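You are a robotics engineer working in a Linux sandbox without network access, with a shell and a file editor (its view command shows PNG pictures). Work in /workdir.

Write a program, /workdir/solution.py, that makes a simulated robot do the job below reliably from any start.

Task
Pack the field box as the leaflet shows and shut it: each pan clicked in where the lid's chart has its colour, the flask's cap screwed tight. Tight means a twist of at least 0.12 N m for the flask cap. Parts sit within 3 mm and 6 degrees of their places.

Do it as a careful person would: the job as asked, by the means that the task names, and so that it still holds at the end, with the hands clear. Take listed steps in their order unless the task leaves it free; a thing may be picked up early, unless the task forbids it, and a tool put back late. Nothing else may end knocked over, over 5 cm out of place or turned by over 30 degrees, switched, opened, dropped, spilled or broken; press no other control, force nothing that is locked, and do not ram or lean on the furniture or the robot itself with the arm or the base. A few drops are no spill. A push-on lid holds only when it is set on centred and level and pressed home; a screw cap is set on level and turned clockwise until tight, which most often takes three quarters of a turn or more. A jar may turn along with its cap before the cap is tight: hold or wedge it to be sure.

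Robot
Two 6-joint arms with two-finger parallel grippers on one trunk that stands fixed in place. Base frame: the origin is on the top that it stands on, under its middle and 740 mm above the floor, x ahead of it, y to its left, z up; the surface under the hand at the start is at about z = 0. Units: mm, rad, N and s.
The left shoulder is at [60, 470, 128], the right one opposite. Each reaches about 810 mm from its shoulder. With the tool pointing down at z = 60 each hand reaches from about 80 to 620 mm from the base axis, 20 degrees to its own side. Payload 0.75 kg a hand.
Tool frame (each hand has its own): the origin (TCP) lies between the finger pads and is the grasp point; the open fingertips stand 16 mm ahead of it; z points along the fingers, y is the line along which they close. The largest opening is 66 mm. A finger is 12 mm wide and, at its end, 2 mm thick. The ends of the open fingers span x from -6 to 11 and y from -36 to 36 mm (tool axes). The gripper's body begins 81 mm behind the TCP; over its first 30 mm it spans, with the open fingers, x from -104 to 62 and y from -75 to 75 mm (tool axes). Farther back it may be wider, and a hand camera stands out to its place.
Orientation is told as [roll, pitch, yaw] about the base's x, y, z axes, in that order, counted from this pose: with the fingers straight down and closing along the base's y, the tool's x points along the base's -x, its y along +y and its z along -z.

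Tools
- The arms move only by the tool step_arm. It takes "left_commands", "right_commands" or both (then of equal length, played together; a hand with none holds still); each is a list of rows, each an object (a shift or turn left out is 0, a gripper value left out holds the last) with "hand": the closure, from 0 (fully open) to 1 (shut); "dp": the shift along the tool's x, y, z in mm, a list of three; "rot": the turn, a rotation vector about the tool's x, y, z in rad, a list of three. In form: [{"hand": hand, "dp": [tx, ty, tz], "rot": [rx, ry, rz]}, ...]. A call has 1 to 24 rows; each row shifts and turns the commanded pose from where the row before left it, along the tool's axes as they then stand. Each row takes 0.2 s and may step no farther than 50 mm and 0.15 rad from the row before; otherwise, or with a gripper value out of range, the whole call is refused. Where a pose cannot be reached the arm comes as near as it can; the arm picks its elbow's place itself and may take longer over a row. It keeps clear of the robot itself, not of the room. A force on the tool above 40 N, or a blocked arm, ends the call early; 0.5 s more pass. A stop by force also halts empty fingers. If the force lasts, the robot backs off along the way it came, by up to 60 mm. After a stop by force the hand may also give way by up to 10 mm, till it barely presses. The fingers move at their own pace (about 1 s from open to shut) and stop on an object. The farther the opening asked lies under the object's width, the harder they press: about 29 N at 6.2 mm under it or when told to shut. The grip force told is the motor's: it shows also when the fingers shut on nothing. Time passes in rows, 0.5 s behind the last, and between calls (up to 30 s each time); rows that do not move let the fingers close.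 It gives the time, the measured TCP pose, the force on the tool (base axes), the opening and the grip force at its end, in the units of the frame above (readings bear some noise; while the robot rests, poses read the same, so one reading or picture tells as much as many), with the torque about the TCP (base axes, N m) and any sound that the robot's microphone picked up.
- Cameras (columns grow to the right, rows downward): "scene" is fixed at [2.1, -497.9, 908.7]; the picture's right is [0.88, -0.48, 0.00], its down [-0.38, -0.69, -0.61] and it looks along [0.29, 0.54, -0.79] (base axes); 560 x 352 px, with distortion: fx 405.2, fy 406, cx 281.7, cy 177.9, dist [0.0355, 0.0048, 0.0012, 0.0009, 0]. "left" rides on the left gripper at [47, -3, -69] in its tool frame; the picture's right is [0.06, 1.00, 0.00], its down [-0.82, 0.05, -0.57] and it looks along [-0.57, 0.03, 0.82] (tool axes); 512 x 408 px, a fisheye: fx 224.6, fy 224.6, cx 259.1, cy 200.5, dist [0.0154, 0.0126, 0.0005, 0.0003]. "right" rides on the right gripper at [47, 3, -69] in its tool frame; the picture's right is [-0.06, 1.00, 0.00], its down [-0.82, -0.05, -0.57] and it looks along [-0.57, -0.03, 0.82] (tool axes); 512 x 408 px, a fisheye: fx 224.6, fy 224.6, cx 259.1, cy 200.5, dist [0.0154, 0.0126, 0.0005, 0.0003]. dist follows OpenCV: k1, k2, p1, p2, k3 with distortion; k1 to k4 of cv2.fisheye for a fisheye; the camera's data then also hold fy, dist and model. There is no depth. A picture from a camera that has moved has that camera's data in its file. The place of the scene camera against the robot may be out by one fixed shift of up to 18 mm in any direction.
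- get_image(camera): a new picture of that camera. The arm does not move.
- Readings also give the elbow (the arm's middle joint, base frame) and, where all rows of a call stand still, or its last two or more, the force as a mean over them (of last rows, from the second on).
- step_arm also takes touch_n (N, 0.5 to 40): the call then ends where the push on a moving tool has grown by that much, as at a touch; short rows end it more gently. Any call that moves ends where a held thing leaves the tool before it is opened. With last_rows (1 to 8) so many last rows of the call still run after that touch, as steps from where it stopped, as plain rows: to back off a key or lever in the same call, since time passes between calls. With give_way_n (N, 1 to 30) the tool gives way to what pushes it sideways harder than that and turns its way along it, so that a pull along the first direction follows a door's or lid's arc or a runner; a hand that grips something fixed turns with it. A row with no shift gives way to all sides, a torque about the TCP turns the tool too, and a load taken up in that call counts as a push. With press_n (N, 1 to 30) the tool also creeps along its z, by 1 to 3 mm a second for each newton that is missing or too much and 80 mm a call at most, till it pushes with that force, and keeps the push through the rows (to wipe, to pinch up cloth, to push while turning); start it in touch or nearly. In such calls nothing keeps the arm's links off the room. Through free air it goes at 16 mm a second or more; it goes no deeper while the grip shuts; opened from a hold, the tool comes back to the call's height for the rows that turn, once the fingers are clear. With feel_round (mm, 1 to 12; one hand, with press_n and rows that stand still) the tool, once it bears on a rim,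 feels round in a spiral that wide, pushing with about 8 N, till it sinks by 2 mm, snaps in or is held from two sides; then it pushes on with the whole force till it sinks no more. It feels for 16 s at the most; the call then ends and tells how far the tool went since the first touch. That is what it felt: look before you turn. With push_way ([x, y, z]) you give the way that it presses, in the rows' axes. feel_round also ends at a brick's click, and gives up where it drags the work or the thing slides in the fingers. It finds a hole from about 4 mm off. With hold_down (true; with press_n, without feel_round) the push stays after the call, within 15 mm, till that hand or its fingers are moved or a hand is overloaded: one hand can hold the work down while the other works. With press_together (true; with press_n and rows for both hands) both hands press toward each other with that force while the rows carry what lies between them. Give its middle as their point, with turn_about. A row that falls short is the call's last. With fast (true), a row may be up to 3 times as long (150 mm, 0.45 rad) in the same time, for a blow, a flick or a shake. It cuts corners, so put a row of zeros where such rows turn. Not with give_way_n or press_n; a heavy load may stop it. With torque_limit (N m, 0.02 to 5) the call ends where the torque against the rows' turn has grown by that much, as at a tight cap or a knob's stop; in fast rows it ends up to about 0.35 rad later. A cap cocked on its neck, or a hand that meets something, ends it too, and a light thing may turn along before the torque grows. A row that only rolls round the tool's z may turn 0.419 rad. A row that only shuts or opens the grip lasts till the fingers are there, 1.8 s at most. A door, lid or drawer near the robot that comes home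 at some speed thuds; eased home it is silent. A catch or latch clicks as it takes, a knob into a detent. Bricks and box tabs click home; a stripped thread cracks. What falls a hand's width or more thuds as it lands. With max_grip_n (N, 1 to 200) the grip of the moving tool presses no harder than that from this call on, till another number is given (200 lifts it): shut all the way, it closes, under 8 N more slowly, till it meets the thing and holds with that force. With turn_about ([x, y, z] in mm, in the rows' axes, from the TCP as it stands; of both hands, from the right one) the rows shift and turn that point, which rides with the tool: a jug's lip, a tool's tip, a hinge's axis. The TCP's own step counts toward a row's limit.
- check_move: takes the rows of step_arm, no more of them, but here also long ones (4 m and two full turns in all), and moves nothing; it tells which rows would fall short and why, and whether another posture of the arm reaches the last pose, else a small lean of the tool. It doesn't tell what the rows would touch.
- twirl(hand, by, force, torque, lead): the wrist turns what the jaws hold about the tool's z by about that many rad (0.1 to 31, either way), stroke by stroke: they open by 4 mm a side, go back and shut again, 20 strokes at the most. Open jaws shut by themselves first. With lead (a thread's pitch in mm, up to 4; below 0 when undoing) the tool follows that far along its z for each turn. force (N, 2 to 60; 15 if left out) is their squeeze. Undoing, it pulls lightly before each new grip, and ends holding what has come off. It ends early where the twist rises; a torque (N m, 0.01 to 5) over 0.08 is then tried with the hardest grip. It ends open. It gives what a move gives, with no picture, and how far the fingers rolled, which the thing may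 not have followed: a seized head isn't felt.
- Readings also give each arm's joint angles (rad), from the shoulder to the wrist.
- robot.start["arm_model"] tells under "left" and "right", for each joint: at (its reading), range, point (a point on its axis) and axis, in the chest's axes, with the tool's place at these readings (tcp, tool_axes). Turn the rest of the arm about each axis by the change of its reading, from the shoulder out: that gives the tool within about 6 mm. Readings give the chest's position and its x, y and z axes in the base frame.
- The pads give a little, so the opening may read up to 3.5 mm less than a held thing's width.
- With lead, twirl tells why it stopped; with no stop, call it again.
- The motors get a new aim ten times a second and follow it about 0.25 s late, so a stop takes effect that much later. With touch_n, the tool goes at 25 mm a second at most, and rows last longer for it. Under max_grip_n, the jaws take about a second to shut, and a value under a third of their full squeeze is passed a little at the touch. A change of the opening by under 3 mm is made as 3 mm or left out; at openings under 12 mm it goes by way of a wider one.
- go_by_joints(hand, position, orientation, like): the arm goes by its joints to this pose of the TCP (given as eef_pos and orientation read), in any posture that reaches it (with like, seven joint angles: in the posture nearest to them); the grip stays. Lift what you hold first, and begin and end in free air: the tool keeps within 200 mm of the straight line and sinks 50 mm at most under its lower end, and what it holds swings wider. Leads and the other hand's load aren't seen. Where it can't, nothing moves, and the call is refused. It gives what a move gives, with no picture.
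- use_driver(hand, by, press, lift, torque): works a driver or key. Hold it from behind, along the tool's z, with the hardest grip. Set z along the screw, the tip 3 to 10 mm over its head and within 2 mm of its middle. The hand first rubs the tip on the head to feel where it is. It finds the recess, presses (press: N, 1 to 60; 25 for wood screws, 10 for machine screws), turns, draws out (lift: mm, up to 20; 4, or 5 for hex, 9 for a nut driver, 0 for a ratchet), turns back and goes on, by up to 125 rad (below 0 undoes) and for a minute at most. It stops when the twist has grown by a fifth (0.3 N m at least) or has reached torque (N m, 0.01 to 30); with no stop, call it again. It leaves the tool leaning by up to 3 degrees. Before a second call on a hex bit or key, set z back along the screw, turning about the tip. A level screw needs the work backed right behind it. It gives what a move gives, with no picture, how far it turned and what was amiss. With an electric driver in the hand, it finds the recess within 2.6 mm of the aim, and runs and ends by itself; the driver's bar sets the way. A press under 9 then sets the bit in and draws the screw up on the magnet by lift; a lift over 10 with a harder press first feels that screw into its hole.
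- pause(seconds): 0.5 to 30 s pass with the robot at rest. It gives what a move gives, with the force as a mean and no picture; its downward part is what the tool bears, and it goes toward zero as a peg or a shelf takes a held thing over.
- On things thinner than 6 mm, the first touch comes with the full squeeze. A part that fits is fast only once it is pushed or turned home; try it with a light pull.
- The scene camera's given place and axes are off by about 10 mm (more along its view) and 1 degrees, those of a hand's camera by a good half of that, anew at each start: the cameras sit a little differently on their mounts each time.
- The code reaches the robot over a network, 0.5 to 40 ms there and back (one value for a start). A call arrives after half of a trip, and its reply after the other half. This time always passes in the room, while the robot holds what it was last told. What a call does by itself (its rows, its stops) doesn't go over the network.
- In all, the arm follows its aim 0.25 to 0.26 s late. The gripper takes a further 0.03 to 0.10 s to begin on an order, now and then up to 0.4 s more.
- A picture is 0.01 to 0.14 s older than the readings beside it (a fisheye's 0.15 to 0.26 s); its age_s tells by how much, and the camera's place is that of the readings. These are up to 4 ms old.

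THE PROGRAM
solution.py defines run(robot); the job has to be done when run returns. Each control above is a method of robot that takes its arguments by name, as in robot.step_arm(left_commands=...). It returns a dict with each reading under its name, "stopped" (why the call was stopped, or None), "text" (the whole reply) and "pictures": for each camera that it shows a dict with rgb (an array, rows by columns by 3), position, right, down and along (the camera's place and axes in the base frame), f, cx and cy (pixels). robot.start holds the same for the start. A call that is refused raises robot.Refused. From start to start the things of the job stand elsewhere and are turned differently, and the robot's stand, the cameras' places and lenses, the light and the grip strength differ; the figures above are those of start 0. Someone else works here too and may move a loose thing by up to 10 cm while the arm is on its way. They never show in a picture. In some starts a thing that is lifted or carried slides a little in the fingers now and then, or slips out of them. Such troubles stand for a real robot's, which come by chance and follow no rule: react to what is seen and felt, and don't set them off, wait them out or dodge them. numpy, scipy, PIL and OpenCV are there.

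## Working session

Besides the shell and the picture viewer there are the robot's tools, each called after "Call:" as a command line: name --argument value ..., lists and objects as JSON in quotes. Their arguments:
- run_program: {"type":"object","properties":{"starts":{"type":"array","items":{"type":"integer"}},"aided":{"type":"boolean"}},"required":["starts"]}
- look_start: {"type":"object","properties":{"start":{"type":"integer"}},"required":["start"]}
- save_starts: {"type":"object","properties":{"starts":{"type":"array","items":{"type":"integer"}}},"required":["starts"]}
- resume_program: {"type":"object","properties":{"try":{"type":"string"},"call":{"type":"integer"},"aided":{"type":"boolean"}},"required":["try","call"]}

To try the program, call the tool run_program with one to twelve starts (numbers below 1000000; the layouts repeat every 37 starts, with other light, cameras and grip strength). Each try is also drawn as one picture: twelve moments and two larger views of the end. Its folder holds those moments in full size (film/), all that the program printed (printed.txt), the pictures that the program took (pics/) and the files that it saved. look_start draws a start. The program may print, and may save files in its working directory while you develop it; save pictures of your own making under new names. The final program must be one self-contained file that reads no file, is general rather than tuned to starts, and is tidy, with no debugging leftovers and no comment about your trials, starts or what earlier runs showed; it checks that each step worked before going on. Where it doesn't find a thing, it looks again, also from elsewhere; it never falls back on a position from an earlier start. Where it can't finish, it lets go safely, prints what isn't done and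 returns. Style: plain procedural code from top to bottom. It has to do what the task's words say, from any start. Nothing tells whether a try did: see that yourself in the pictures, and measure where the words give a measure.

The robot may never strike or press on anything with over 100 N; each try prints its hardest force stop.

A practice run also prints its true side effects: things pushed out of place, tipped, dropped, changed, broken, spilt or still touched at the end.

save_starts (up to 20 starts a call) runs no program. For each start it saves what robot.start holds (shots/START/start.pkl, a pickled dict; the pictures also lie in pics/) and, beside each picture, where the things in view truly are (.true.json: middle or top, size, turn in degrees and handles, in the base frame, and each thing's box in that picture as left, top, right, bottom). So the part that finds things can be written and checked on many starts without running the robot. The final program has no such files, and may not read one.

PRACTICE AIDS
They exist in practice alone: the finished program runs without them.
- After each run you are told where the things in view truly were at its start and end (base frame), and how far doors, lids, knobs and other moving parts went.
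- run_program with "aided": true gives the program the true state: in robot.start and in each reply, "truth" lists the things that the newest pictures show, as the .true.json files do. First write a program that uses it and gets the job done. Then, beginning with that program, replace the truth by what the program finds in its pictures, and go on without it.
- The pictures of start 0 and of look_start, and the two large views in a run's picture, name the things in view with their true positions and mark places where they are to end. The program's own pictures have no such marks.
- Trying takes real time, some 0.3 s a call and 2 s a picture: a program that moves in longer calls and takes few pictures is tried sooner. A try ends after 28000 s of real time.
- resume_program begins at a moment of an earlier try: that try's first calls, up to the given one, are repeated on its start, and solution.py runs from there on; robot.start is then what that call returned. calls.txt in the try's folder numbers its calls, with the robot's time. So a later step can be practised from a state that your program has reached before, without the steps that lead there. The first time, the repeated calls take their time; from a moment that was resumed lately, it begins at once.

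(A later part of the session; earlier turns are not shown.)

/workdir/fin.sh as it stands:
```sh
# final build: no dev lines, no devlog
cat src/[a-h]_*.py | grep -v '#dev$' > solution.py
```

View /workdir/runs/057_start9/film.png

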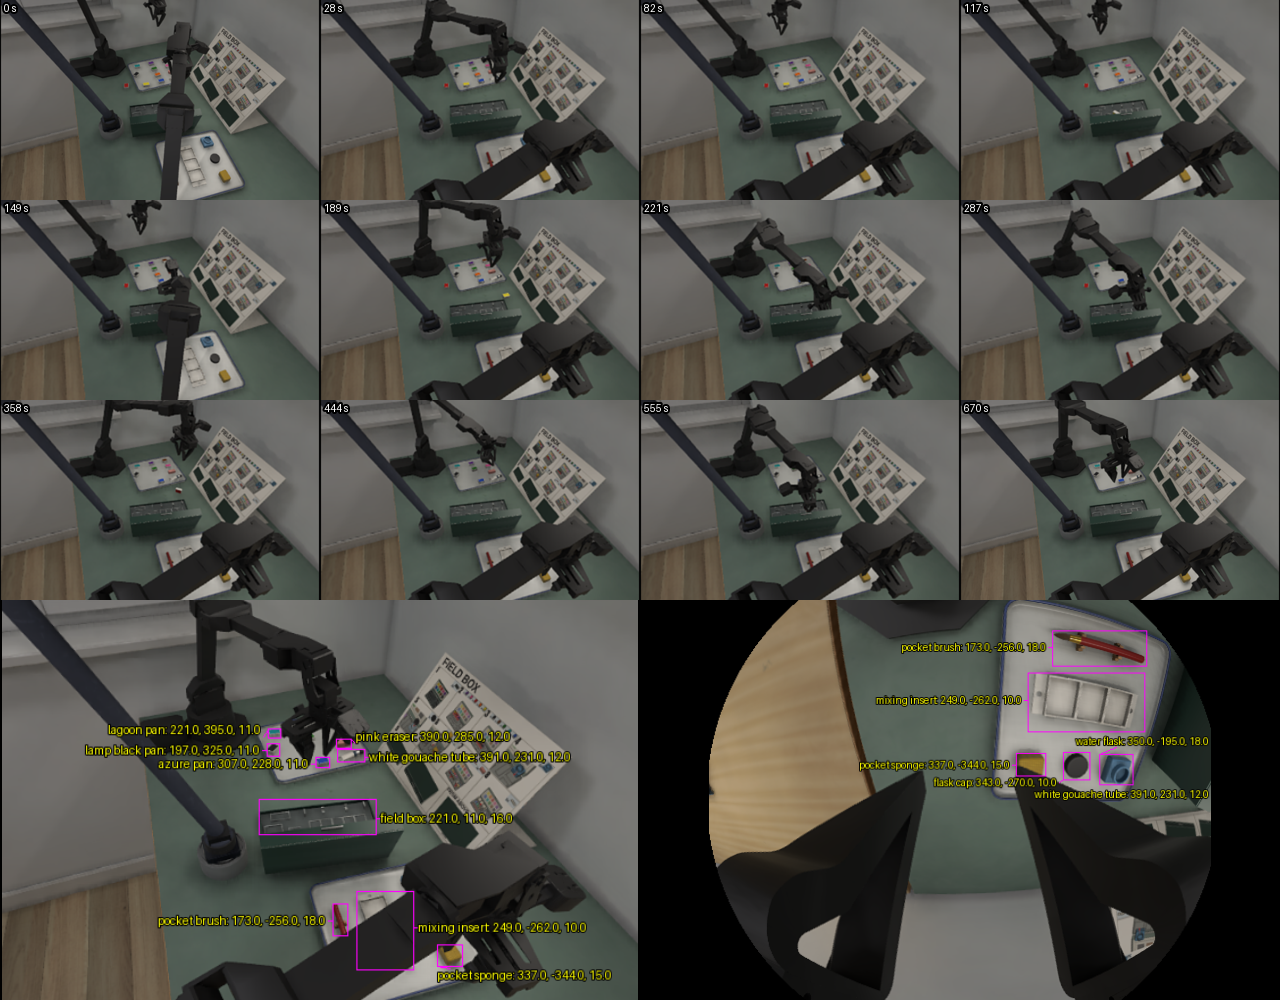

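```bash
cd /workdir; sh fin.sh; cp -r src src_057; python3 -c "import ast;ast.parse(open('solution.py').read())"; grep -nE "note\(|truth|DEG|#dev|open\(|pickle" solution.py; awk 'length>120{print FILENAME": "FNR": "length}' solution.py; wc -l solution.py; sed -n 1,300p solution.py
```

```text
2257 solution.py
"""Pack the field box as its leaflet shows and shut it.

Lengths are in mm and angles in rad. A pose is a 4x4 matrix. The box's frame has
its origin on the table under the box's middle, x to the right as seen from the
front and y toward the hinge. A part's frame has its origin under the part's
middle and x along its length.
"""
import contextlib
import functools
import itertools
import operator

import cv2
import numpy as np
from scipy.ndimage import gaussian_filter1d, map_coordinates
from scipy.optimize import linear_sum_assignment
from scipy.spatial.transform import Rotation

inv = np.linalg.inv
norm = np.linalg.norm
first = operator.itemgetter(0)
PI = np.pi
HANDS = ("left", "right")

# Everything that the program learns while it runs.
W = {}


class Trouble(Exception):
    """A step did not work."""


class Defeat(Exception):
    """A step did not work in any of its tries."""


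# ---------------------------------------------------------------- geometry

def rot_x(a):
    c, s = np.cos(a), np.sin(a)
    return np.array([[1, 0, 0], [0, c, -s], [0, s, c]])


def rot_y(a):
    c, s = np.cos(a), np.sin(a)
    return np.array([[c, 0, s], [0, 1, 0], [-s, 0, c]])


def rot_z(a):
    c, s = np.cos(a), np.sin(a)
    return np.array([[c, -s, 0], [s, c, 0], [0, 0, 1]])


def pose(R=None, t=(0, 0, 0)):
    T = np.eye(4)
    if R is not None:
        T[:3, :3] = R
    T[:3, 3] = t
    return T


def flat(x, y, yaw, z=0.0):
    return pose(rot_z(yaw), (x, y, z))


def turn_of(R):
    return Rotation.from_matrix(R).as_rotvec()


def turned(v):
    return cv2.Rodrigues(np.asarray(v, float))[0]


def from_vector(x):
    return pose(turned(x[3:6]), x[:3])


def to_vector(T):
    return np.r_[T[:3, 3], turn_of(T[:3, :3])]


def apply(T, points):
    return np.asarray(points, float) @ T[:3, :3].T + T[:3, 3]


def shifted(T, d):
    return pose(T[:3, :3], T[:3, 3] + d)


def raised(T, dz):
    return shifted(T, np.array([0, 0, dz]))


def yaw_of(T):
    return np.arctan2(T[1, 0], T[0, 0])


def wrap(a, period=2 * PI):
    return (a + period / 2) % period - period / 2


def unit(v):
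    return v / (norm(v, axis=-1, keepdims=True) + 1e-12)


def solve(residuals, x, prior, scale, rounds=4):
    """Robust Gauss-Newton fit. `prior` holds the spreads of x about zero.

    Returns x and its information matrix without the prior.
    """
    x = np.array(x, float)
    prior = np.asarray(prior, float)
    for _ in range(rounds):
        r = residuals(x)
        J = np.stack([(residuals(x + d) - r) / d.sum() for d in np.diag(prior * 1e-4)], 1)
        weight = 1 / (scale ** 2 + r ** 2)
        info = J.T @ (J * weight[:, None])
        x -= np.linalg.solve(info + np.diag(prior ** -2), J.T @ (r * weight) + x / prior ** 2)
    return x, info


# -------------------------------------------------------------- kinematics

SHOULDER = {"left": np.array([60, 470, 127.9]), "right": np.array([60, -470, 127.9])}
DOWN = np.diag([-1.0, 1, -1])
UPPER_ARM, CRANK = np.hypot(59.55, 300), np.arctan2(59.55, 300)
FOREARM, WRIST_TO_TCP, TCP_TO_TIP = 300.0, 199.7, 16.0
TIP = pose(t=(0, 0, TCP_TO_TIP))
JOINT_LOW = np.array([-2.9, -1.7, 0.36, -2.6, 0.25, -2.9])
JOINT_HIGH = np.array([2.9, 1.18, 3.0, 2.6, 2.1, 2.9])


def arm_points(shoulder, q):
    """The elbow, the wrist and the pose of the fingertips' middle."""
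    R = rot_z(q[0]) @ rot_y(q[1])
    elbow = shoulder + R @ [59.55, 0, 300]
    R = R @ rot_y(q[2])
    wrist = elbow + R[:, 2] * FOREARM
    R = R @ rot_z(q[3]) @ rot_y(q[4]) @ rot_z(q[5])
    return elbow, wrist, pose(R, wrist + R[:, 2] * (WRIST_TO_TCP + TCP_TO_TIP))


def forward(shoulder, q):
    return arm_points(shoulder, q)[2]


def backward(shoulder, T):
    """The joint angles, elbow up, that put the fingertips at T."""
    w = T[:3, 3] - (WRIST_TO_TCP + TCP_TO_TIP) * T[:3, 2] - shoulder
    swing = np.arctan2(w[1], w[0])
    cosine = (w @ w - UPPER_ARM ** 2 - FOREARM ** 2) / (2 * UPPER_ARM * FOREARM)
    bend = np.arccos(np.clip(cosine, -1, 1))
    lean = np.arctan2(np.hypot(w[0], w[1]), w[2]) - np.arctan2(
        FOREARM * np.sin(bend), UPPER_ARM + FOREARM * np.cos(bend))
    M = (rot_z(swing) @ rot_y(lean + bend)).T @ T[:3, :3]
    return np.array([swing, lean - CRANK, bend + CRANK, np.arctan2(M[1, 2], M[0, 2]),
                     np.arccos(np.clip(M[2, 2], -1, 1)), np.arctan2(M[2, 1], -M[2, 0])])


def read_pose(hand, reply):
    R = Rotation.from_euler("xyz", reply[hand + "_orientation"]).as_matrix() @ DOWN
    return pose(R, reply[hand + "_eef_pos"]) @ TIP


def read_joints(hand, reply):
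    return backward(SHOULDER[hand], read_pose(hand, reply))


# W["state"] holds what the pictures have taught: for each arm its true joint angles
# minus their readings and the shift of its shoulder, then the box's x, y and yaw.
ARM_SPREAD = [0.025, 0.02, 0.025, 0.05, 0.04, 0.05, 6, 6, 2]


def offsets(hand, state=None):
    return (W["state"] if state is None else state)[9 * HANDS.index(hand):][:6]


def shoulder_of(hand, state=None):
    return SHOULDER[hand] + (W["state"] if state is None else state)[9 * HANDS.index(hand) + 6:][:3]


def box_pose(state=None):
    return flat(*(W["state"] if state is None else state)[18:])


def pose_at(hand, q):
    return forward(shoulder_of(hand), q)


def joints_for(hand, T):
    return backward(shoulder_of(hand), T)


def joints(hand):
    return read_joints(hand, W["reply"]) + offsets(hand)


def tips(hand):
    return pose_at(hand, joints(hand))


# ----------------------------------------------------------------- cameras

def project(lens, points):
    """Pixels of points given in a fisheye camera's frame."""
    k = lens["dist"]
    x, y, z = points[..., 0], points[..., 1], points[..., 2]
    r = np.hypot(x, y) + 1e-9
    a = np.arctan2(r, z)
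    s = a * a
    gain = a * (1 + s * (k[0] + s * (k[1] + s * (k[2] + s * k[3])))) / r
    return np.stack([lens["cx"] + lens["f"] * gain * x, lens["cy"] + lens["fy"] * gain * y], -1)


def sample(image, pixels):
    """Bilinear samples of a float image at an array of pixels."""
    at = [pixels[..., 1], pixels[..., 0]]
    if image.ndim == 2:
        return map_coordinates(image, at, order=1, mode="nearest")
    return np.stack([sample(image[..., c], pixels) for c in range(image.shape[2])], -1)


def along(a, b, count):
    """Marks spread over a line. A mark is a point and the line's direction there."""
    a, b = np.array(a, float), np.array(b, float)
    points = a + (b - a) * ((np.arange(count) + 0.5) / count)[:, None]
    return np.c_[points, np.tile(unit(b - a), (count, 1))]


def outline(x0, x1, y0, y1, z, spacing, corner=2.0):
    """Marks on a level rectangle, anticlockwise."""
    marks = []
    corners = np.array([[x0, y0, z], [x1, y0, z], [x1, y1, z], [x0, y1, z]], float)
    for a, b in zip(corners, np.roll(corners, -1, 0)):
        inset = corner * unit(b - a)
        marks.append(along(a + inset, b - inset, max(2, int(norm(b - a) / spacing))))
    return np.vstack(marks)


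def ring(x, y, z, radius, count):
    """Marks on a level circle, anticlockwise."""
    a = np.arange(count) * 2 * PI / count
    return np.c_[x + radius * np.cos(a), y + radius * np.sin(a), 0 * a + z, -np.sin(a), np.cos(a), 0 * a]


def silhouette(points, eye, spacing=3.0):
    """Marks on the outline that a convex body shows to the eye, anticlockwise."""
    axis = unit(points.mean(0) - eye)
    right = unit(np.cross(axis, np.eye(3)[abs(axis).argmin()]))
    seen = (points - eye) @ np.c_[right, np.cross(axis, right), axis]
    hull = points[cv2.convexHull((seen[:, :2] / seen[:, 2:]).astype(np.float32),
                                 clockwise=True, returnPoints=False)[:, 0]]
    edges = np.roll(hull, -1, 0) - hull
    ends = np.cumsum(norm(edges, axis=1))
    way = np.arange(spacing / 2, ends[-1], spacing)
    k = np.searchsorted(ends, way)
    return np.c_[hull[k] + edges[k] - unit(edges[k]) * (ends[k] - way)[:, None], unit(edges[k])]


def moved(T, marks):
    return np.c_[apply(T, marks[:, :3]), marks[:, 3:] @ T[:3, :3].T]


def line_pixels(lens, marks):
    """Pixels of marks given in the camera's frame, and the normals to their right."""
    pixels = project(lens, marks[:, :3])
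    d = unit(project(lens, marks[:, :3] + 0.3 * marks[:, 3:]) - pixels)
    return pixels, np.c_[-d[:, 1], d[:, 0]]


def line_errors(lens, marks, found):
    pixels, normals = line_pixels(lens, marks)
    return ((found - pixels) * normals).sum(1)


def trace(lens, image, marks, reach, ridge=False):
    """Looks up to `reach` mm to either side of each mark for a bright ridge or a rising edge.

    Returns the pixels found and their contrast.
    """
    pixels, normals = line_pixels(lens, marks)
    scale = lens["f"] / norm(marks[:, :3], axis=1, keepdims=True)
    across, lengthwise = normals * scale, normals[:, ::-1] * [1, -1] * scale
    steps = np.arange(-reach - 4, reach + 4.01, 0.2)
    line = pixels[:, None] + steps[None, :, None] * across[:, None]
    profile = np.mean([sample(image, line + s * lengthwise[:, None]) for s in (-2, -1, 0, 1, 2)], 0)
    sigma = 5 * max(1.1 if ridge else 0.4, 1 / np.median(scale))
    if ridge:
        response = -gaussian_filter1d(profile - profile.mean(1, keepdims=True), sigma, order=2) * sigma ** 2
    else:
        response = gaussian_filter1d(profile, sigma, order=1) * sigma
    before, middle, after = response[:, :-2], response[:, 1:-1], response[:, 2:]
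    peak = (middle >= before) & (middle > after) & (abs(steps[1:-1]) <= reach)
    k = np.where(peak, middle, -np.inf).argmax(1)
    a, b, c = (r[np.arange(len(k)), k] for r in (before, middle, after))
    offset = steps[k + 1] + 0.1 * np.clip((a - c) / (a - 2 * b + c - 1e-9), -1, 1)
    return pixels + offset[:, None] * across, np.where(peak.any(1), b, 0)


# -------------------------------------------------------------- the things
```

```bash
cd /workdir; sed -n 296,560p solution.py
```

```text
    offset = steps[k + 1] + 0.1 * np.clip((a - c) / (a - 2 * b + c - 1e-9), -1, 1)
    return pixels + offset[:, None] * across, np.where(peak.any(1), b, 0)


# -------------------------------------------------------------- the things

def grid(x0, x1, y0, y1, z0=0, z1=0, spacing=1.0):
    """Points that fill a block."""
    axes = [np.linspace(a, b, int(np.ceil((b - a) / spacing)) + 1) for a, b in ((x0, x1), (y0, y1), (z0, z1))]
    return np.stack(np.meshgrid(*axes), -1).reshape(-1, 3)


def rounded_block(length, width, height, radius):
    ball = unit(grid(-1, 1, -1, 1, -1, 1, 0.7)) * radius
    corners = np.array(list(itertools.product((-1, 1), repeat=3))) * (np.array([length, width, height]) / 2 - radius)
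    return (corners[:, None] + ball).reshape(-1, 3) + [0, 0, height / 2]


def rod(sections, z):
    """A round body along x, from (x, radius) sections."""
    return np.vstack([ring(0, 0, x, radius, 24)[:, [2, 0, 1]] + [0, 0, z] for x, radius in sections])


def blob(length, width, x=0.0, gap=2.0):
    """A pattern: points inside a rectangle, and points round it."""
    around = grid(-length / 2 - gap - 5, length / 2 + gap + 5, -width / 2 - gap - 5, width / 2 + gap + 5)
    around = around[(abs(around[:, :2]) > [length / 2 + gap, width / 2 + gap]).any(1)]
    return grid(1 - length / 2, length / 2 - 1, 1 - width / 2, width / 2 - 1) + [x, 0, 0], around + [x, 0, 0]


def frame(x, y):
    """Points all round a rectangle with these half sides."""
    return outline(-x, x, -y, y, 0, 1, 0)[:, :3]


def lines(marks):
    """Points all along the lines that marks stand for."""
    return np.vstack([marks[:, :3] + k * marks[:, 3:] for k in range(-4, 5)])


def sides(a, b, count):
    """Marks on a line and on its mirror image across the x axis."""
    mirror = np.array([1, -1, 1])
    return np.vstack([along(a, b, count), along(mirror * b, mirror * a, count)])


def tube_ring(x, width, height):
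    """Marks round the tube, which lies with its cap a little up."""
    points = apply(pose(rot_y(-0.12), (0, 0, 6.2)), ring(0, 0, 0, 1, 24)[:, [2, 0, 1]] * [0, width, height] + [x, 0, 0])
    return np.c_[points, unit(np.roll(points, -1, 0) - np.roll(points, 1, 0))]


def rib_marks():
    """The middle lines of the ribs round the box's sockets."""
    marks = []
    edges = np.array([-112.8, -86.7, -59.7, -32.7, -5.7, 20.4])
    for near, far in ((22.6, 57.7), (-27.7, 7.4)):
        marks += [along((x, near + 3, 7), (x, far - 3, 7), 4) for x in edges]
        marks += [along((a + 3, y, 7), (b - 3, y, 7), 3) for a, b in zip(edges, edges[1:]) for y in (near, far)]
    for socket in ((42.9, 69.2, -13.4, 65.6, 8.5), (84.1, 124.4, -28.5, 3.9, 8.5),
                   (62.9, 107.1, -65.3, -43.3, 8.3), (81.1, 127.9, 18.9, 65.7, 11)):
        marks.append(outline(*socket, 8, 3))
    return np.vstack(marks)


UP, BACKWARD = (0, 0, 1), np.array([1, 1, 1, -1, -1, -1])
RIBS = rib_marks()
WALL_FEET = outline(-130.3, 130.3, -70, 70, 5, 10, 4) * BACKWARD
WELL_RIMS = np.vstack([outline(-65, 65, -25, 25, 11, 6, 3)] + [along((x, -22, 11), (x, 22, 11), 8) for x in (-22, 22)])
WELL_WALLS = np.vstack([outline(x - 18.5, x + 18.5, -22.5, 22.5, 11, 6, 3) for x in (-44, 0, 44)])
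WELL_ENDS = np.vstack([along((x + 20 * s, -21 * s, 11), (x + 20 * s, 21 * s, 11), 7)
                       for x in (-44, 0, 44) for s in (1, -1)])
TUBE = [tube_ring(*size) for size in ((-28, 10.65, 2.4), (5.9, 8.8, 5.8), (13.8, 7.85, 5.9),
                                      (22.6, 6.6, 6.6), (22.6, 5.5, 5.5), (35.5, 5.5, 5.5))]
FLOOR, TRAY_FLOOR, LID_OPEN = 5.0, 4.0, np.radians(107.4)
TRAY_HALF = np.array([134, 124])
PAN_SOCKETS = [flat(-100.2 + 27 * i, y, PI / 2, FLOOR) for y in (40.15, -10.15) for i in range(5)]
CHART = np.array([[-88.4 + 44.2 * i, y, 27.1] for y in (-101.35, -48.75) for i in range(5)])
PATCHES = np.vstack([outline(x - 15.45, x + 15.45, y - 19.45, y + 19.45, z, 7) for x, y, z in CHART]) * BACKWARD
LID_DEPTH, REST_HEIGHT, CLEAR_OF_RIBS = 31.0, 8.5, 10.0
# The cap's height on the flask when it is set on and when it is tight, and its thread.
CAP_ON, CAP_DOWN, PITCH = 22.5, 18.0, 3.0

# A colour is a hue in degrees with the ranges of its saturation and of its brightness against white.
BLACK, WHITE = (None, (0, 0.17), (0, 0.52)), (None, (0, 0.17), (0.7, 9))
PAINTS = {"lemon": (55, (0.3, 1), (0.7, 9)), "tangerine": (20, (0.45, 1), (0.88, 9)),
          "vermilion": (0, (0.46, 1), (0.6, 9)), "opera": (-30, (0.25, 1), (0.6, 9)),
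          "mauve": (-89, (0.28, 1), (0.3, 9)), "azure": (-132, (0.35, 1), (0.4, 9)),
          "lagoon": (-177, (0.42, 1), (0.4, 9)), "leaf green": (116, (0.33, 1), (0.3, 9)),
          "earth brown": (19, (0.25, 1), (0.25, 0.88)), "black": BLACK}
# In place of a colour: thin bright lines, and patches that are paler than the ground round them.
RIDGE, PATCH = "ridge", "patch"
TRAY_RIM = (-135, (0.15, 1), (0.15, 1.1))

# size: length, width, height.  turns: in how many ways round it is the same.
# colour, pattern, level: what it is searched by, and at what height.  trim: further colours and patterns.
# body: a convex body of that colour.  edges, ridges: lines on it.  These are fitted.
# repeats: shifts and turns by which these nearly meet themselves.
# badges: points, their colour and the way they face. They tell it from its likes and the one end from the other.
# grips: (axis along which the fingers close, place along x, opening, cost).
# askew: further grips, with the angle by which they turn the part as they close.
# hold: the height of the fingertips above its bottom.  squeeze: the grip force.
# gauge: how far under and over its width the opening may read when it is held.
# seat: its place in the box.  entry: how far above its seat it meets the box.
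# clear: the height above which the fingertips miss the ribs round its seat.
# tolerances: how far off its seat it may be let go, at the first look and after each correction.
PARTS = {name + " pan": dict(
    size=(32, 22, 13), turns=2, colour=colour, pattern=blob(29, 19), level=13,
    body=grid(-14.65, 14.65, -9.63, 9.63, 13, 13, 99),
    grips=[(0, 0, 32, 0), (1, 0, 22, 3), (1, 9, 22, 7), (1, -9, 22, 7)],
    askew=[(1, place, 22, 10, skew) for place in (6, -6) for skew in (0.4, -0.4)],
    hold=6.0, squeeze=200, seat=None, entry=3.0, tolerances=[1.6]) for name, colour in PAINTS.items()}
PANS = list(PARTS)
# Black paint shines and is like many a shadow, so its pan is also told by the light rim round it.
PAN_RIM = outline(-15.35, 15.35, -10.35, 10.35, 13, 3)
PARTS["black pan"].update(
    colour=(None, (0, 0.17), (0, 0.6)), pattern=(grid(-11.5, 11.5, -6.5, 6.5), blob(29, 19)[1]),
    trim=[(RIDGE, (frame(15.4, 10.4), frame(12, 7)))])
PARTS.update({
    "flask": dict(
        size=(42, 42, 27), turns=4, colour=(-152, (0.25, 0.6), (0.2, 9)), pattern=blob(42, 42, gap=5), level=13,
        body=rounded_block(41.5, 41.5, 18, 2), edges=ring(0, 0, 27, 12.5, 24), grips=[(0, 0, 42, 0), (1, 0, 42, 0)],
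        hold=9.0, squeeze=200, seat=flat(104.5, 42.3, 0, FLOOR), entry=6.5, clear=13.0),
    "cap": dict(
        size=(36, 36, 11), turns=12, colour=BLACK, pattern=blob(30, 30, gap=6), level=8,
        body=np.vstack([ring(0, 0, z, 17.85, 48)[:, :3] for z in (0, 11)]), grips=[(0, 0, 36, 0)],
        hold=3.5, squeeze=200, seat=None, entry=8.5, tolerances=[4]),
    "sponge": dict(
        size=(36, 28, 22), turns=2, colour=(45, (0.3, 1), (0.3, 9)), pattern=blob(36, 28, gap=6), level=13,
        body=rounded_block(35.3, 27.3, 22.5, 3), grips=[(0, 0, 36, 0), (1, 0, 28, 0)],
        hold=9.0, squeeze=8, gauge=(12, 1.5), seat=flat(104.25, -12.3, 0, FLOOR), entry=5.0),
    "tube": dict(
        size=(72, 22, 16), turns=1, colour=(-147, (0.1, 0.5), (0.15, 0.65)), level=11,
        pattern=(grid(7, 12, -5, 5), np.vstack([grid(-26, 1, -7, 7), grid(17, 22, -5, 5)])),
        trim=[(WHITE, (grid(-25, 2, -6, 6), np.vstack([grid(7, 12, -5, 5), grid(26, 34, -3, 3)]))),
              (BLACK, (grid(26, 34, -3, 3),
                       np.vstack([grid(-25, 2, -6, 6), grid(25, 35, 9, 14), grid(25, 35, -14, -9)])))],
        repeats=[(0.6, -5, 0.25), (0.6, 5, -0.25)], badges=[(grid(25, 33, -2, 2, 14.5, 14.5), BLACK, UP)],
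        grips=[(1, 0, 18, 0), (1, 12, 16, 1), (1, 29, 11, 4)],
        askew=[(1, 9, 17, 7 + 2 * skew ** 2, skew) for skew in (0.5, -0.5, 0.8, -0.8, 1, -1)],
        hold=2.5, squeeze=5, gauge=(5, 3), seat=flat(56.05, 26.6, PI / 2, FLOOR), entry=6.5,
        tolerances=[1.2, 1.5, 2.2]),
    "brush": dict(
        size=(135, 11, 11), turns=1, colour=(1, (0.35, 1), (0.2, 9)), pattern=blob(104, 10, -15.5), level=14,
        body=rod([(-67.5, 3.0), (-65.5, 5.15), (32.7, 5.3), (33.7, 4.4)], 5.5),
        edges=along((33.7, -2.5, 10.3), (33.7, 2.5, 10.3), 4), repeats=[(-33.8, 0, PI)],
        badges=[(grid(38, 46, -2.5, 2.5, 8, 8), (47, (0.3, 1), (0.1, 9)), UP)],
        grips=[(1, 0, 11, 0), (1, -50, 11, 1), (1, 12, 11, 0.3)],
        hold=1.5, squeeze=200, seat=flat(-45.4, -52.4, 0, 10), entry=6.0, tolerances=[1.2, 1.5, 2.2]),
    "eraser": dict(
        size=(40, 18, 16), turns=2, colour=(4, (0.18, 0.45), (0.4, 9)), pattern=blob(40, 18, gap=5), level=10,
        body=rounded_block(40, 18, 16, 1.5), grips=[(0, 0, 40, 0), (1, 0, 18, 0)],
        hold=7.0, squeeze=15, seat=flat(85, -54.3, 0, FLOOR), entry=5.0),
    "insert": dict(
        size=(162, 52, 11), turns=2, colour=RIDGE, pattern=(lines(WELL_RIMS), lines(WELL_WALLS)), level=11,
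        ridges=sides((-63, 25, 11), (63, 25, 11), 14), edges=WELL_ENDS,
        repeats=[(44, 0, 0), (-44, 0, 0)], badges=[(grid(-60, 60, -18, 18, 5, 5, 6), WHITE, UP)],
        grips=[(1, 0, 52, 0), (1, 22, 52, 0.5), (1, -22, 52, 0.5)],
        hold=3.0, squeeze=200, seat=flat(-46.2, 14.6, 0, FLOOR + 13), entry=14.0),
})
KIT = list(PARTS)


def toppled(size, tilt, paint=None):
    """A pan that has fallen over, as a part of its own: with its paint down, or with this paint facing along y.

    It is searched by the white face that is up. Set down `tipped` onto an edge, it falls onto its next face.
    """
    x, y, z = np.array(size) / [2, 2, 1]
    part = dict(
        size=size, turns=2, colour=PATCH, pattern=blob(*size[:2]), level=z,
        trim=[(RIDGE, (frame(x - 1.5, y - 1.5), frame(x + 2, y + 2)))],
        edges=outline(-x, x, -y, y, z, 2.5) * BACKWARD, badges=[(grid(4 - x, x - 4, 3 - y, y - 3, z, z), WHITE, UP)],
        grips=[(0, 0, size[0], 0), (1, 0, size[1], 0)], askew=[(0, 0, size[0], 0, PI)], hold=max(6, z - 11),
        squeeze=200, seat=None, entry=3.0, tipped=pose(rot_x(tilt), (0, -y, 0)) @ pose(t=(0, y, 0)))
    if paint:
        shaded = (*paint[:2], (0.4 * paint[2][0], paint[2][1]))
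        part["badges"].append((grid(4 - x, x - 4, y, y, 6, z - 5), shaded, (0, 1, 0)))
        part.update(turns=1, repeats=[(0, 0, PI)], askew=[])
    return part


TOPPLED = {name: {name + " upside down": toppled((32, 22, 13), 1.2),
                  name + " on its side": toppled((32, 13, 22), 0.8, PARTS[name]["colour"]),
                  name + " on its end": toppled((22, 13, 32), 0.8, PARTS[name]["colour"])} for name in PANS}
PARTS.update(item for ways in TOPPLED.values() for item in ways.items())


def solid(name, T, x0, x1, y0, y1, z0, z1):
    low, high = np.array([x0, y0, z0], float), np.array([x1, y1, z1], float)
    return name, T @ pose(t=(low + high) / 2), (high - low) / 2


def part_solids(name, T, grown=0.0):
    x, y, z = np.array(PARTS[name]["size"]) / [2, 2, 1] + grown
    if name == "flask":
        return [solid(name, T, -x, x, -y, y, 0, z - 9), solid(name, T, -14, 14, -14, 14, 0, z)]
    return [solid(name, T, -x, x, -y, y, 0, z)]


def lid_pose(angle):
    """The lid's frame: on the hinge, with y and z as the box has them when it is shut."""
    return box_pose() @ pose(rot_x(-angle), (0, 74.5, 13))


def lid_solids():
    T = lid_pose(W["lid"])
    return [solid("lid", T, *block) for block in (
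        (-133, 133, -147, 0, 28, 31), (-133, 133, -148, -144, 0, 31), (-133, 133, -4, -1, 0, 31),
        (-133, -130, -147, 0, 0, 31), (130, 133, -147, 0, 0, 31), (-20, 20, -155, -147, 2, 14))]


def place_of(name):
    """Where a part was last seen. Parts in the box are kept in the box's frame."""
    return box_pose() @ W["boxed"][name] if name in W["boxed"] else W["loose"].get(name)


def mark_missing(name, near):
    """Notes that a part is no longer where it was, and where to look for it first."""
    W["loose"].pop(name, None)
    W["boxed"].pop(name, None)
    W["hint"] = np.array(near[:2])


def same_way_round(name, T, like):
    """Of the poses in which a part looks the same, the one turned most like another."""
    turns = PARTS[name]["turns"]
    return min((T @ flat(0, 0, 2 * PI * k / turns) for k in range(turns)),
               key=lambda X: abs(wrap(yaw_of(X) - yaw_of(like))))


def levelled(T):
    return flat(*T[:2, 3], yaw_of(T), T[2, 3])


def furniture():
    """The table and what stands round the work."""
    here, (x, y) = np.eye(4), TRAY_HALF
    solids = [solid("table", here, -500, 900, -900, 900, -50, 0), solid("pole", here, -60, 60, -60, 60, 0, 900),
              solid("headroom", here, -500, 900, -900, 900, 660, 1200)]
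    for base in (flat(*shoulder_of(hand)[:2], k * PI / 4) for hand in HANDS for k in range(4)):
        solids += [solid("base", base, -102, 102, -42, 42, 0, 70), solid("base", base, -74, 74, -31, 31, 0, 190)]
    for T in W["trays"]:
        solids += [solid("tray", T, *block, 0, 12) for block in (
            (-x, x, -y, 7 - y), (-x, x, y - 7, y), (-x, 7 - x, -y, y), (x - 7, x, -y, y))]
    if W["trays"]:
        corners = apply(max(W["trays"], key=lambda T: T[1, 3]), grid(-x, x, -y, y, spacing=999))
        near, far = corners.min(0), corners.max(0)
        solids += [solid("leaflet", pose(rot_y(0.52), (far[0] + 16, near[1], 0)), 0, 300, -440, 115, -50, 320),
                   solid("wall", here, -500, 900, far[1] + 140, 900, 0, 900)]
    if W["rests"] is not None:
        solids += [solid("rests", W["rests"], k - 5, k + 5, -13, 13, -REST_HEIGHT, 5) for k in (-30, 30)]
    return solids


def support(point):
    """The height of the table, tray or box at a point."""
    if W["lid"] is not None and (abs(apply(inv(box_pose()), point)[:2]) < [130, 70]).all():
        return FLOOR
    return TRAY_FLOOR * any((abs(apply(inv(T), point)[:2]) < TRAY_HALF).all() for T in W["trays"])


# ------------------------------------------------------------------ seeing

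FINGER_UP = np.array([0.199, 0.436, -1])
```

Call:
run_program --starts '[115,116,117,118,119]' --aided false

```text
start 115: the program ran to its end; ended at 1147 s after 749 calls; force stops 0; side effects: none; picture: runs/058_start115/film.png
truly, at the start (base frame, mm): field box middle [247.0, 43.0, 16.0], turned 18.0 degrees; white gouache tube middle [384.0, 227.0, 12.0], turned -87.0 degrees; water flask middle [359.0, -196.0, 18.0], turned -85.0 degrees; pocket sponge middle [372.0, -346.0, 15.0], turned -80.0 degrees; pink eraser middle [384.0, 282.0, 12.0], turned 0.0 degrees; pocket brush middle [196.0, -285.0, 18.0], turned -85.0 degrees; mixing insert middle [271.0, -279.0, 10.0], turned -85.0 degrees; lemon pan middle [205.0, 298.0, 11.0], turned -37.0 degrees; tangerine pan middle [300.0, 282.0, 11.0], turned -86.0 degrees; vermilion pan middle [114.0, 319.0, 7.0], turned 29.0 degrees; opera pan middle [384.0, 338.0, 11.0], turned -96.0 degrees; mauve pan middle [300.0, 394.0, 11.0], turned -84.0 degrees; azure pan middle [300.0, 226.0, 11.0], turned -89.0 degrees; lagoon pan middle [216.0, 394.0, 11.0], turned -94.0 degrees; leaf green pan middle [300.0, 338.0, 11.0], turned -82.0 degrees; earth brown pan middle [384.0, 394.0, 11.0], turned -87.0 degrees
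truly, at the end (base frame, mm): field box middle [249.0, 42.0, 16.0], turned 19.0 degrees; white gouache tube middle [292.0, 86.0, 13.0], turned 19.0 degrees; water flask middle [333.0, 116.0, 19.0], turned -72.0 degrees; pocket sponge middle [351.0, 64.0, 16.0], turned 18.0 degrees; pink eraser middle [346.0, 19.0, 13.0], turned 19.0 degrees; pocket brush middle [224.0, -22.0, 15.0], turned 19.0 degrees; mixing insert middle [201.0, 41.0, 24.0], turned 19.0 degrees; lemon pan middle [141.0, 46.0, 12.0], turned -161.0 degrees; tangerine pan middle [167.0, 55.0, 12.0], turned -161.0 degrees; vermilion pan middle [192.0, 64.0, 12.0], turned -161.0 degrees; opera pan middle [218.0, 73.0, 12.0], turned -161.0 degrees; mauve pan middle [243.0, 82.0, 12.0], turned -161.0 degrees; azure pan middle [158.0, -1.0, 12.0], turned -162.0 degrees; lagoon pan middle [183.0, 8.0, 12.0], turned -161.0 degrees; leaf green pan middle [209.0, 17.0, 12.0], turned -161.0 degrees; earth brown pan middle [234.0, 26.0, 12.0], turned -160.0 degrees
lemon pan: the lemon pan did not click in
The box is packed and shut.

start 116: the program ran to its end; ended at 1148 s after 727 calls; force stops 0; side effects: none; picture: runs/058_start116/film.png
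truly, at the start (base frame, mm): field box middle [230.0, 40.0, 16.0], turned -12.0 degrees; white gouache tube middle [384.0, 227.0, 12.0], turned -87.0 degrees; water flask middle [349.0, -197.0, 18.0], turned -101.0 degrees; pocket sponge middle [319.0, -344.0, 15.0], turned -96.0 degrees; pink eraser middle [384.0, 282.0, 12.0], turned 0.0 degrees; pocket brush middle [167.0, -237.0, 18.0], turned -101.0 degrees; mixing insert middle [241.0, -252.0, 10.0], turned -101.0 degrees; lemon pan middle [195.0, 295.0, 11.0], turned 127.0 degrees; tangerine pan middle [300.0, 282.0, 11.0], turned -86.0 degrees; vermilion pan middle [112.0, 316.0, 7.0], turned -9.0 degrees; opera pan middle [384.0, 338.0, 11.0], turned -96.0 degrees; mauve pan middle [300.0, 394.0, 11.0], turned -84.0 degrees; azure pan middle [300.0, 226.0, 11.0], turned -89.0 degrees; lagoon pan middle [216.0, 394.0, 11.0], turned -94.0 degrees; leaf green pan middle [300.0, 338.0, 11.0], turned -82.0 degrees; earth brown pan middle [384.0, 394.0, 11.0], turned -87.0 degrees
truly, at the end (base frame, mm): field box middle [232.0, 38.0, 16.0], turned -11.0 degrees; white gouache tube middle [292.0, 54.0, 13.0], turned -12.0 degrees; water flask middle [342.0, 59.0, 19.0], turned -102.0 degrees; pocket sponge middle [331.0, 5.0, 16.0], turned 168.0 degrees; pink eraser middle [305.0, -32.0, 13.0], turned -11.0 degrees; pocket brush middle [178.0, -4.0, 16.0], turned -11.0 degrees; mixing insert middle [189.0, 62.0, 24.0], turned -12.0 degrees; lemon pan middle [141.0, 97.0, 12.0], turned -11.0 degrees; tangerine pan middle [168.0, 92.0, 12.0], turned 169.0 degrees; vermilion pan middle [194.0, 86.0, 12.0], turned -12.0 degrees; opera pan middle [221.0, 81.0, 12.0], turned 169.0 degrees; mauve pan middle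 [247.0, 76.0, 12.0], turned 169.0 degrees; azure pan middle [132.0, 48.0, 12.0], turned 169.0 degrees; lagoon pan middle [158.0, 43.0, 12.0], turned 169.0 degrees; leaf green pan middle [185.0, 37.0, 12.0], turned 169.0 degrees; earth brown pan middle [211.0, 32.0, 12.0], turned 168.0 degrees
The box is packed and shut.

start 117: the program ran to its end; ended at 994 s after 704 calls; force stops 0; side effects: none; picture: runs/058_start117/film.png
truly, at the start (base frame, mm): field box middle [234.0, 20.0, 16.0], turned -91.0 degrees; white gouache tube middle [384.0, 227.0, 12.0], turned -87.0 degrees; water flask middle [354.0, -187.0, 18.0], turned -90.0 degrees; pocket sponge middle [354.0, -337.0, 15.0], turned -85.0 degrees; pink eraser middle [384.0, 282.0, 12.0], turned 0.0 degrees; pocket brush middle [183.0, -262.0, 18.0], turned -90.0 degrees; mixing insert middle [259.0, -262.0, 10.0], turned -90.0 degrees; lemon pan middle [106.0, 349.0, 7.0], turned 22.0 degrees; tangerine pan middle [300.0, 282.0, 11.0], turned -86.0 degrees; vermilion pan middle [235.0, 291.0, 11.0], turned 135.0 degrees; opera pan middle [384.0, 338.0, 11.0], turned -96.0 degrees; mauve pan middle [300.0, 394.0, 11.0], turned -84.0 degrees; azure pan middle [300.0, 226.0, 11.0], turned -89.0 degrees; lagoon pan middle [216.0, 394.0, 11.0], turned -94.0 degrees; leaf green pan middle [300.0, 338.0, 11.0], turned -82.0 degrees; earth brown pan middle [384.0, 394.0, 11.0], turned -87.0 degrees
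truly, at the end (base frame, mm): field box middle [238.0, 16.0, 16.0], turned -92.0 degrees; white gouache tube middle [264.0, -40.0, 13.0], turned -93.0 degrees; water flask middle [277.0, -90.0, 19.0], turned 176.0 degrees; pocket sponge middle [222.0, -87.0, 16.0], turned -92.0 degrees; pink eraser middle [182.0, -68.0, 13.0], turned -92.0 degrees; pocket brush middle [188.0, 63.0, 15.0], turned -92.0 degrees; mixing insert middle [255.0, 61.0, 24.0], turned -92.0 degrees; lemon pan middle [282.0, 114.0, 12.0], turned -91.0 degrees; tangerine pan middle [281.0, 87.0, 12.0], turned -92.0 degrees; vermilion pan middle [280.0, 60.0, 12.0], turned 88.0 degrees; opera pan middle [279.0, 33.0, 12.0], turned -92.0 degrees; mauve pan middle [278.0, 6.0, 12.0], turned -92.0 degrees; azure pan middle [232.0, 116.0, 12.0], turned -92.0 degrees; lagoon pan middle [231.0, 89.0, 12.0], turned -92.0 degrees; leaf green pan middle [230.0, 62.0, 12.0], turned -92.0 degrees; earth brown pan middle [229.0, 35.0, 12.0], turned -92.0 degrees
The box is packed and shut.

start 118: the program ran to its end; ended at 1122 s after 830 calls; force stops 0; side effects: none; picture: runs/058_start118/film.png
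truly, at the start (base frame, mm): field box middle [228.0, 52.0, 16.0], turned 169.0 degrees; white gouache tube middle [384.0, 227.0, 12.0], turned -87.0 degrees; water flask middle [377.0, -156.0, 18.0], turned -99.0 degrees; pocket sponge middle [354.0, -305.0, 15.0], turned -94.0 degrees; pink eraser middle [384.0, 282.0, 12.0], turned 0.0 degrees; pocket brush middle [197.0, -204.0, 18.0], turned -99.0 degrees; mixing insert middle [271.0, -216.0, 10.0], turned -99.0 degrees; lemon pan middle [136.0, 227.0, 7.0], turned -25.0 degrees; tangerine pan middle [300.0, 282.0, 11.0], turned -86.0 degrees; vermilion pan middle [216.0, 293.0, 11.0], turned 138.0 degrees; opera pan middle [384.0, 338.0, 11.0], turned -96.0 degrees; mauve pan middle [300.0, 394.0, 11.0], turned -84.0 degrees; azure pan middle [300.0, 226.0, 11.0], turned -89.0 degrees; lagoon pan middle [216.0, 394.0, 11.0], turned -94.0 degrees; leaf green pan middle [300.0, 338.0, 11.0], turned -82.0 degrees; earth brown pan middle [384.0, 394.0, 11.0], turned -87.0 degrees
truly, at the end (base frame, mm): field box middle [226.0, 55.0, 16.0], turned 169.0 degrees; white gouache tube middle [167.0, 38.0, 13.0], turned 169.0 degrees; water flask middle [116.0, 33.0, 19.0], turned -12.0 degrees; pocket sponge middle [125.0, 85.0, 16.0], turned -11.0 degrees; pink eraser middle [153.0, 124.0, 13.0], turned -11.0 degrees; pocket brush middle [279.0, 98.0, 15.0], turned 169.0 degrees; mixing insert middle [269.0, 32.0, 24.0], turned -11.0 degrees; lemon pan middle [317.0, -3.0, 12.0], turned -11.0 degrees; tangerine pan middle [290.0, 2.0, 12.0], turned 169.0 degrees; vermilion pan middle [264.0, 7.0, 12.0], turned 169.0 degrees; opera pan middle [237.0, 12.0, 12.0], turned 170.0 degrees; mauve pan middle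 [211.0, 17.0, 12.0], turned 170.0 degrees; azure pan middle [326.0, 47.0, 12.0], turned -12.0 degrees; lagoon pan middle [300.0, 52.0, 12.0], turned 170.0 degrees; leaf green pan middle [273.0, 57.0, 12.0], turned 169.0 degrees; earth brown pan middle [247.0, 61.0, 12.0], turned 169.0 degrees
vermilion pan: the fingers did not close on the vermilion pan as they should
The box is packed and shut.

start 119: the program ran to its end; ended at 967 s after 693 calls; force stops 0; side effects: none; picture: runs/058_start119/film.png
truly, at the start (base frame, mm): field box middle [306.0, 67.0, 16.0], turned -86.0 degrees; white gouache tube middle [447.0, 264.0, 12.0], turned -86.0 degrees; water flask middle [420.0, -139.0, 18.0], turned -88.0 degrees; pocket sponge middle [426.0, -289.0, 15.0], turned -83.0 degrees; pink eraser middle [446.0, 319.0, 12.0], turned 1.0 degrees; pocket brush middle [253.0, -221.0, 18.0], turned -88.0 degrees; mixing insert middle [328.0, -218.0, 10.0], turned -88.0 degrees; lemon pan middle [187.0, 409.0, 7.0], turned 110.0 degrees; tangerine pan middle [362.0, 318.0, 11.0], turned -85.0 degrees; vermilion pan middle [271.0, 287.0, 11.0], turned 144.0 degrees; opera pan middle [446.0, 375.0, 11.0], turned -95.0 degrees; mauve pan middle [361.0, 430.0, 11.0], turned -83.0 degrees; azure pan middle [363.0, 262.0, 11.0], turned -88.0 degrees; lagoon pan middle [277.0, 430.0, 11.0], turned -93.0 degrees; leaf green pan middle [362.0, 374.0, 11.0], turned -81.0 degrees; earth brown pan middle [445.0, 431.0, 11.0], turned -86.0 degrees
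truly, at the end (base frame, mm): field box middle [307.0, 69.0, 16.0], turned -84.0 degrees; white gouache tube middle [339.0, 15.0, 13.0], turned -85.0 degrees; water flask middle [359.0, -30.0, 19.0], turned -175.0 degrees; pocket sponge middle [306.0, -35.0, 16.0], turned -84.0 degrees; pink eraser middle [261.0, -22.0, 13.0], turned -84.0 degrees; pocket brush middle [250.0, 107.0, 15.0], turned -84.0 degrees; mixing insert middle [318.0, 117.0, 24.0], turned -84.0 degrees; lemon pan middle [337.0, 172.0, 12.0], turned 96.0 degrees; tangerine pan middle [339.0, 145.0, 12.0], turned -84.0 degrees; vermilion pan middle [342.0, 118.0, 12.0], turned 95.0 degrees; opera pan middle [345.0, 91.0, 12.0], turned -84.0 degrees; mauve pan middle [347.0, 65.0, 12.0], turned -84.0 degrees; azure pan middle [287.0, 167.0, 12.0], turned -84.0 degrees; lagoon pan middle [289.0, 140.0, 12.0], turned -84.0 degrees; leaf green pan middle [292.0, 113.0, 12.0], turned -84.0 degrees; earth brown pan middle [295.0, 87.0, 12.0], turned -84.0 degrees
lemon pan: the lemon pan did not click in
The box is packed and shut.
```

```bash
cd /workdir; cat tmp/chk.py; head -c 600 ends/050.txt; echo; cat tmp/ends.py tmp/last.py; ls runs/058_start115; md5sum solution.py; cp solution.py final_058.py
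```

```text
import re,sys,numpy as np
S={'white gouache tube':(56.05,26.6,360),'water flask':(104.5,42.3,90),'pocket sponge':(104.25,-12.3,180),'pink eraser':(85,-54.3,180),'pocket brush':(-45.4,-52.4,360),'mixing insert':(-46.2,14.6,180)}
P=['lemon','tangerine','vermilion','opera','mauve','azure','lagoon','leaf green','earth brown','black']
for i,p in enumerate(P): S[p+' pan']=(-100.2+27*(i%5),(40.15,-10.15)[i//5],180)
for l in open(sys.argv[1]):
    n,rest=l.split(':',1)
    d={m[0].strip():(np.array(eval(m[1])),float(m[2])) for m in re.findall(r'([a-z ]+) middle (\[[^\]]*\]), turned (-?[\d.]+)',rest)}
    b,a=d.pop('field box')
    # the box's turn is given to a whole degree: refine it within +-0.5 from the pans
    best=min(np.arange(a-.5,a+.51,.1),key=lambda t:sum(np.sum((np.array([[np.cos(np.radians(t)),np.sin(np.radians(t))],[-np.sin(np.radians(t)),np.cos(np.radians(t))]])@(p-b)[:2]-S[k][:2])**2) for k,(p,_) in d.items() if 'pan' in k))
    c,s=np.cos(np.radians(best)),np.sin(np.radians(best)); R=np.array([[c,s],[-s,c]])
    e={k:(np.linalg.norm(R@(p-b)[:2]-S[k][:2]),(t-best+S[k][2]/2)%S[k][2]-S[k][2]/2,p[2]) for k,(p,t) in d.items()}
    k1=max(e,key=lambda k:e[k][0]);k2=max(e,key=lambda k:abs(e[k][1]))
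    print(n,len(e),'worst shift %.1f (%s), worst turn %.1f (%s)'%(e[k1][0],k1,e[k2][1],k2),'z',[int(v[2]) for v in e.values()])
61: field box middle [267.0, 16.0, 16.0], turned -91.0 degrees; white gouache tube middle [292.0, -39.0, 13.0], turned -91.0 degrees; water flask middle [307.0, -88.0, 19.0], turned -92.0 degrees; pocket sponge middle [254.0, -87.0, 16.0], turned -92.0 degrees; pink eraser middle [212.0, -67.0, 13.0], turned -91.0 degrees; pocket brush middle [216.0, 63.0, 15.0], turned -91.0 degrees; mixing insert middle [282.0, 62.0, 24.0], turned -91.0 degrees; lemon pan middle [308.0, 116.0, 12.0], turned -91.0 degrees; tangerine pan middle [308.0, 89.0, 12.0], turned -90.0 degrees; vermilion pan middle [3
import sys,glob
from PIL import Image
ims=[Image.open(f).crop((0,600,640,1000)).resize((480,300)) for f in sorted(glob.glob('runs/%03d_*/film.png'%int(sys.argv[1])))]
o=Image.new('RGB',(480*3,300*((len(ims)+2)//3)))
for i,m in enumerate(ims): o.paste(m,(480*(i%3),300*(i//3)))
o.save('tmp/o.png')
# the last few hand pictures of each try of a run
import sys,glob
from PIL import Image,ImageDraw
run=int(sys.argv[1]); ks=[int(a) for a in sys.argv[2:]]
ds=sorted(glob.glob('runs/%03d_*'%run))
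o=Image.new('RGB',(400*len(ds),319*len(ks)))
for i,d in enumerate(ds):
    fs=sorted(glob.glob(d+'/pics/*.png'))
    for j,k in enumerate(ks):
        m=Image.open(fs[k]).convert('RGB').resize((400,319)); ImageDraw.Draw(m).text((4,4),d[9:]+' '+fs[k].split('/')[-1],fill=(255,255,0)); o.paste(m,(400*i,319*j))
o.save('tmp/o.png')
calls.txt
film
film.png
pics
printed.txt
solution.py
b777ee6fc4e824bad151a1bb2322382c  solution.py
```

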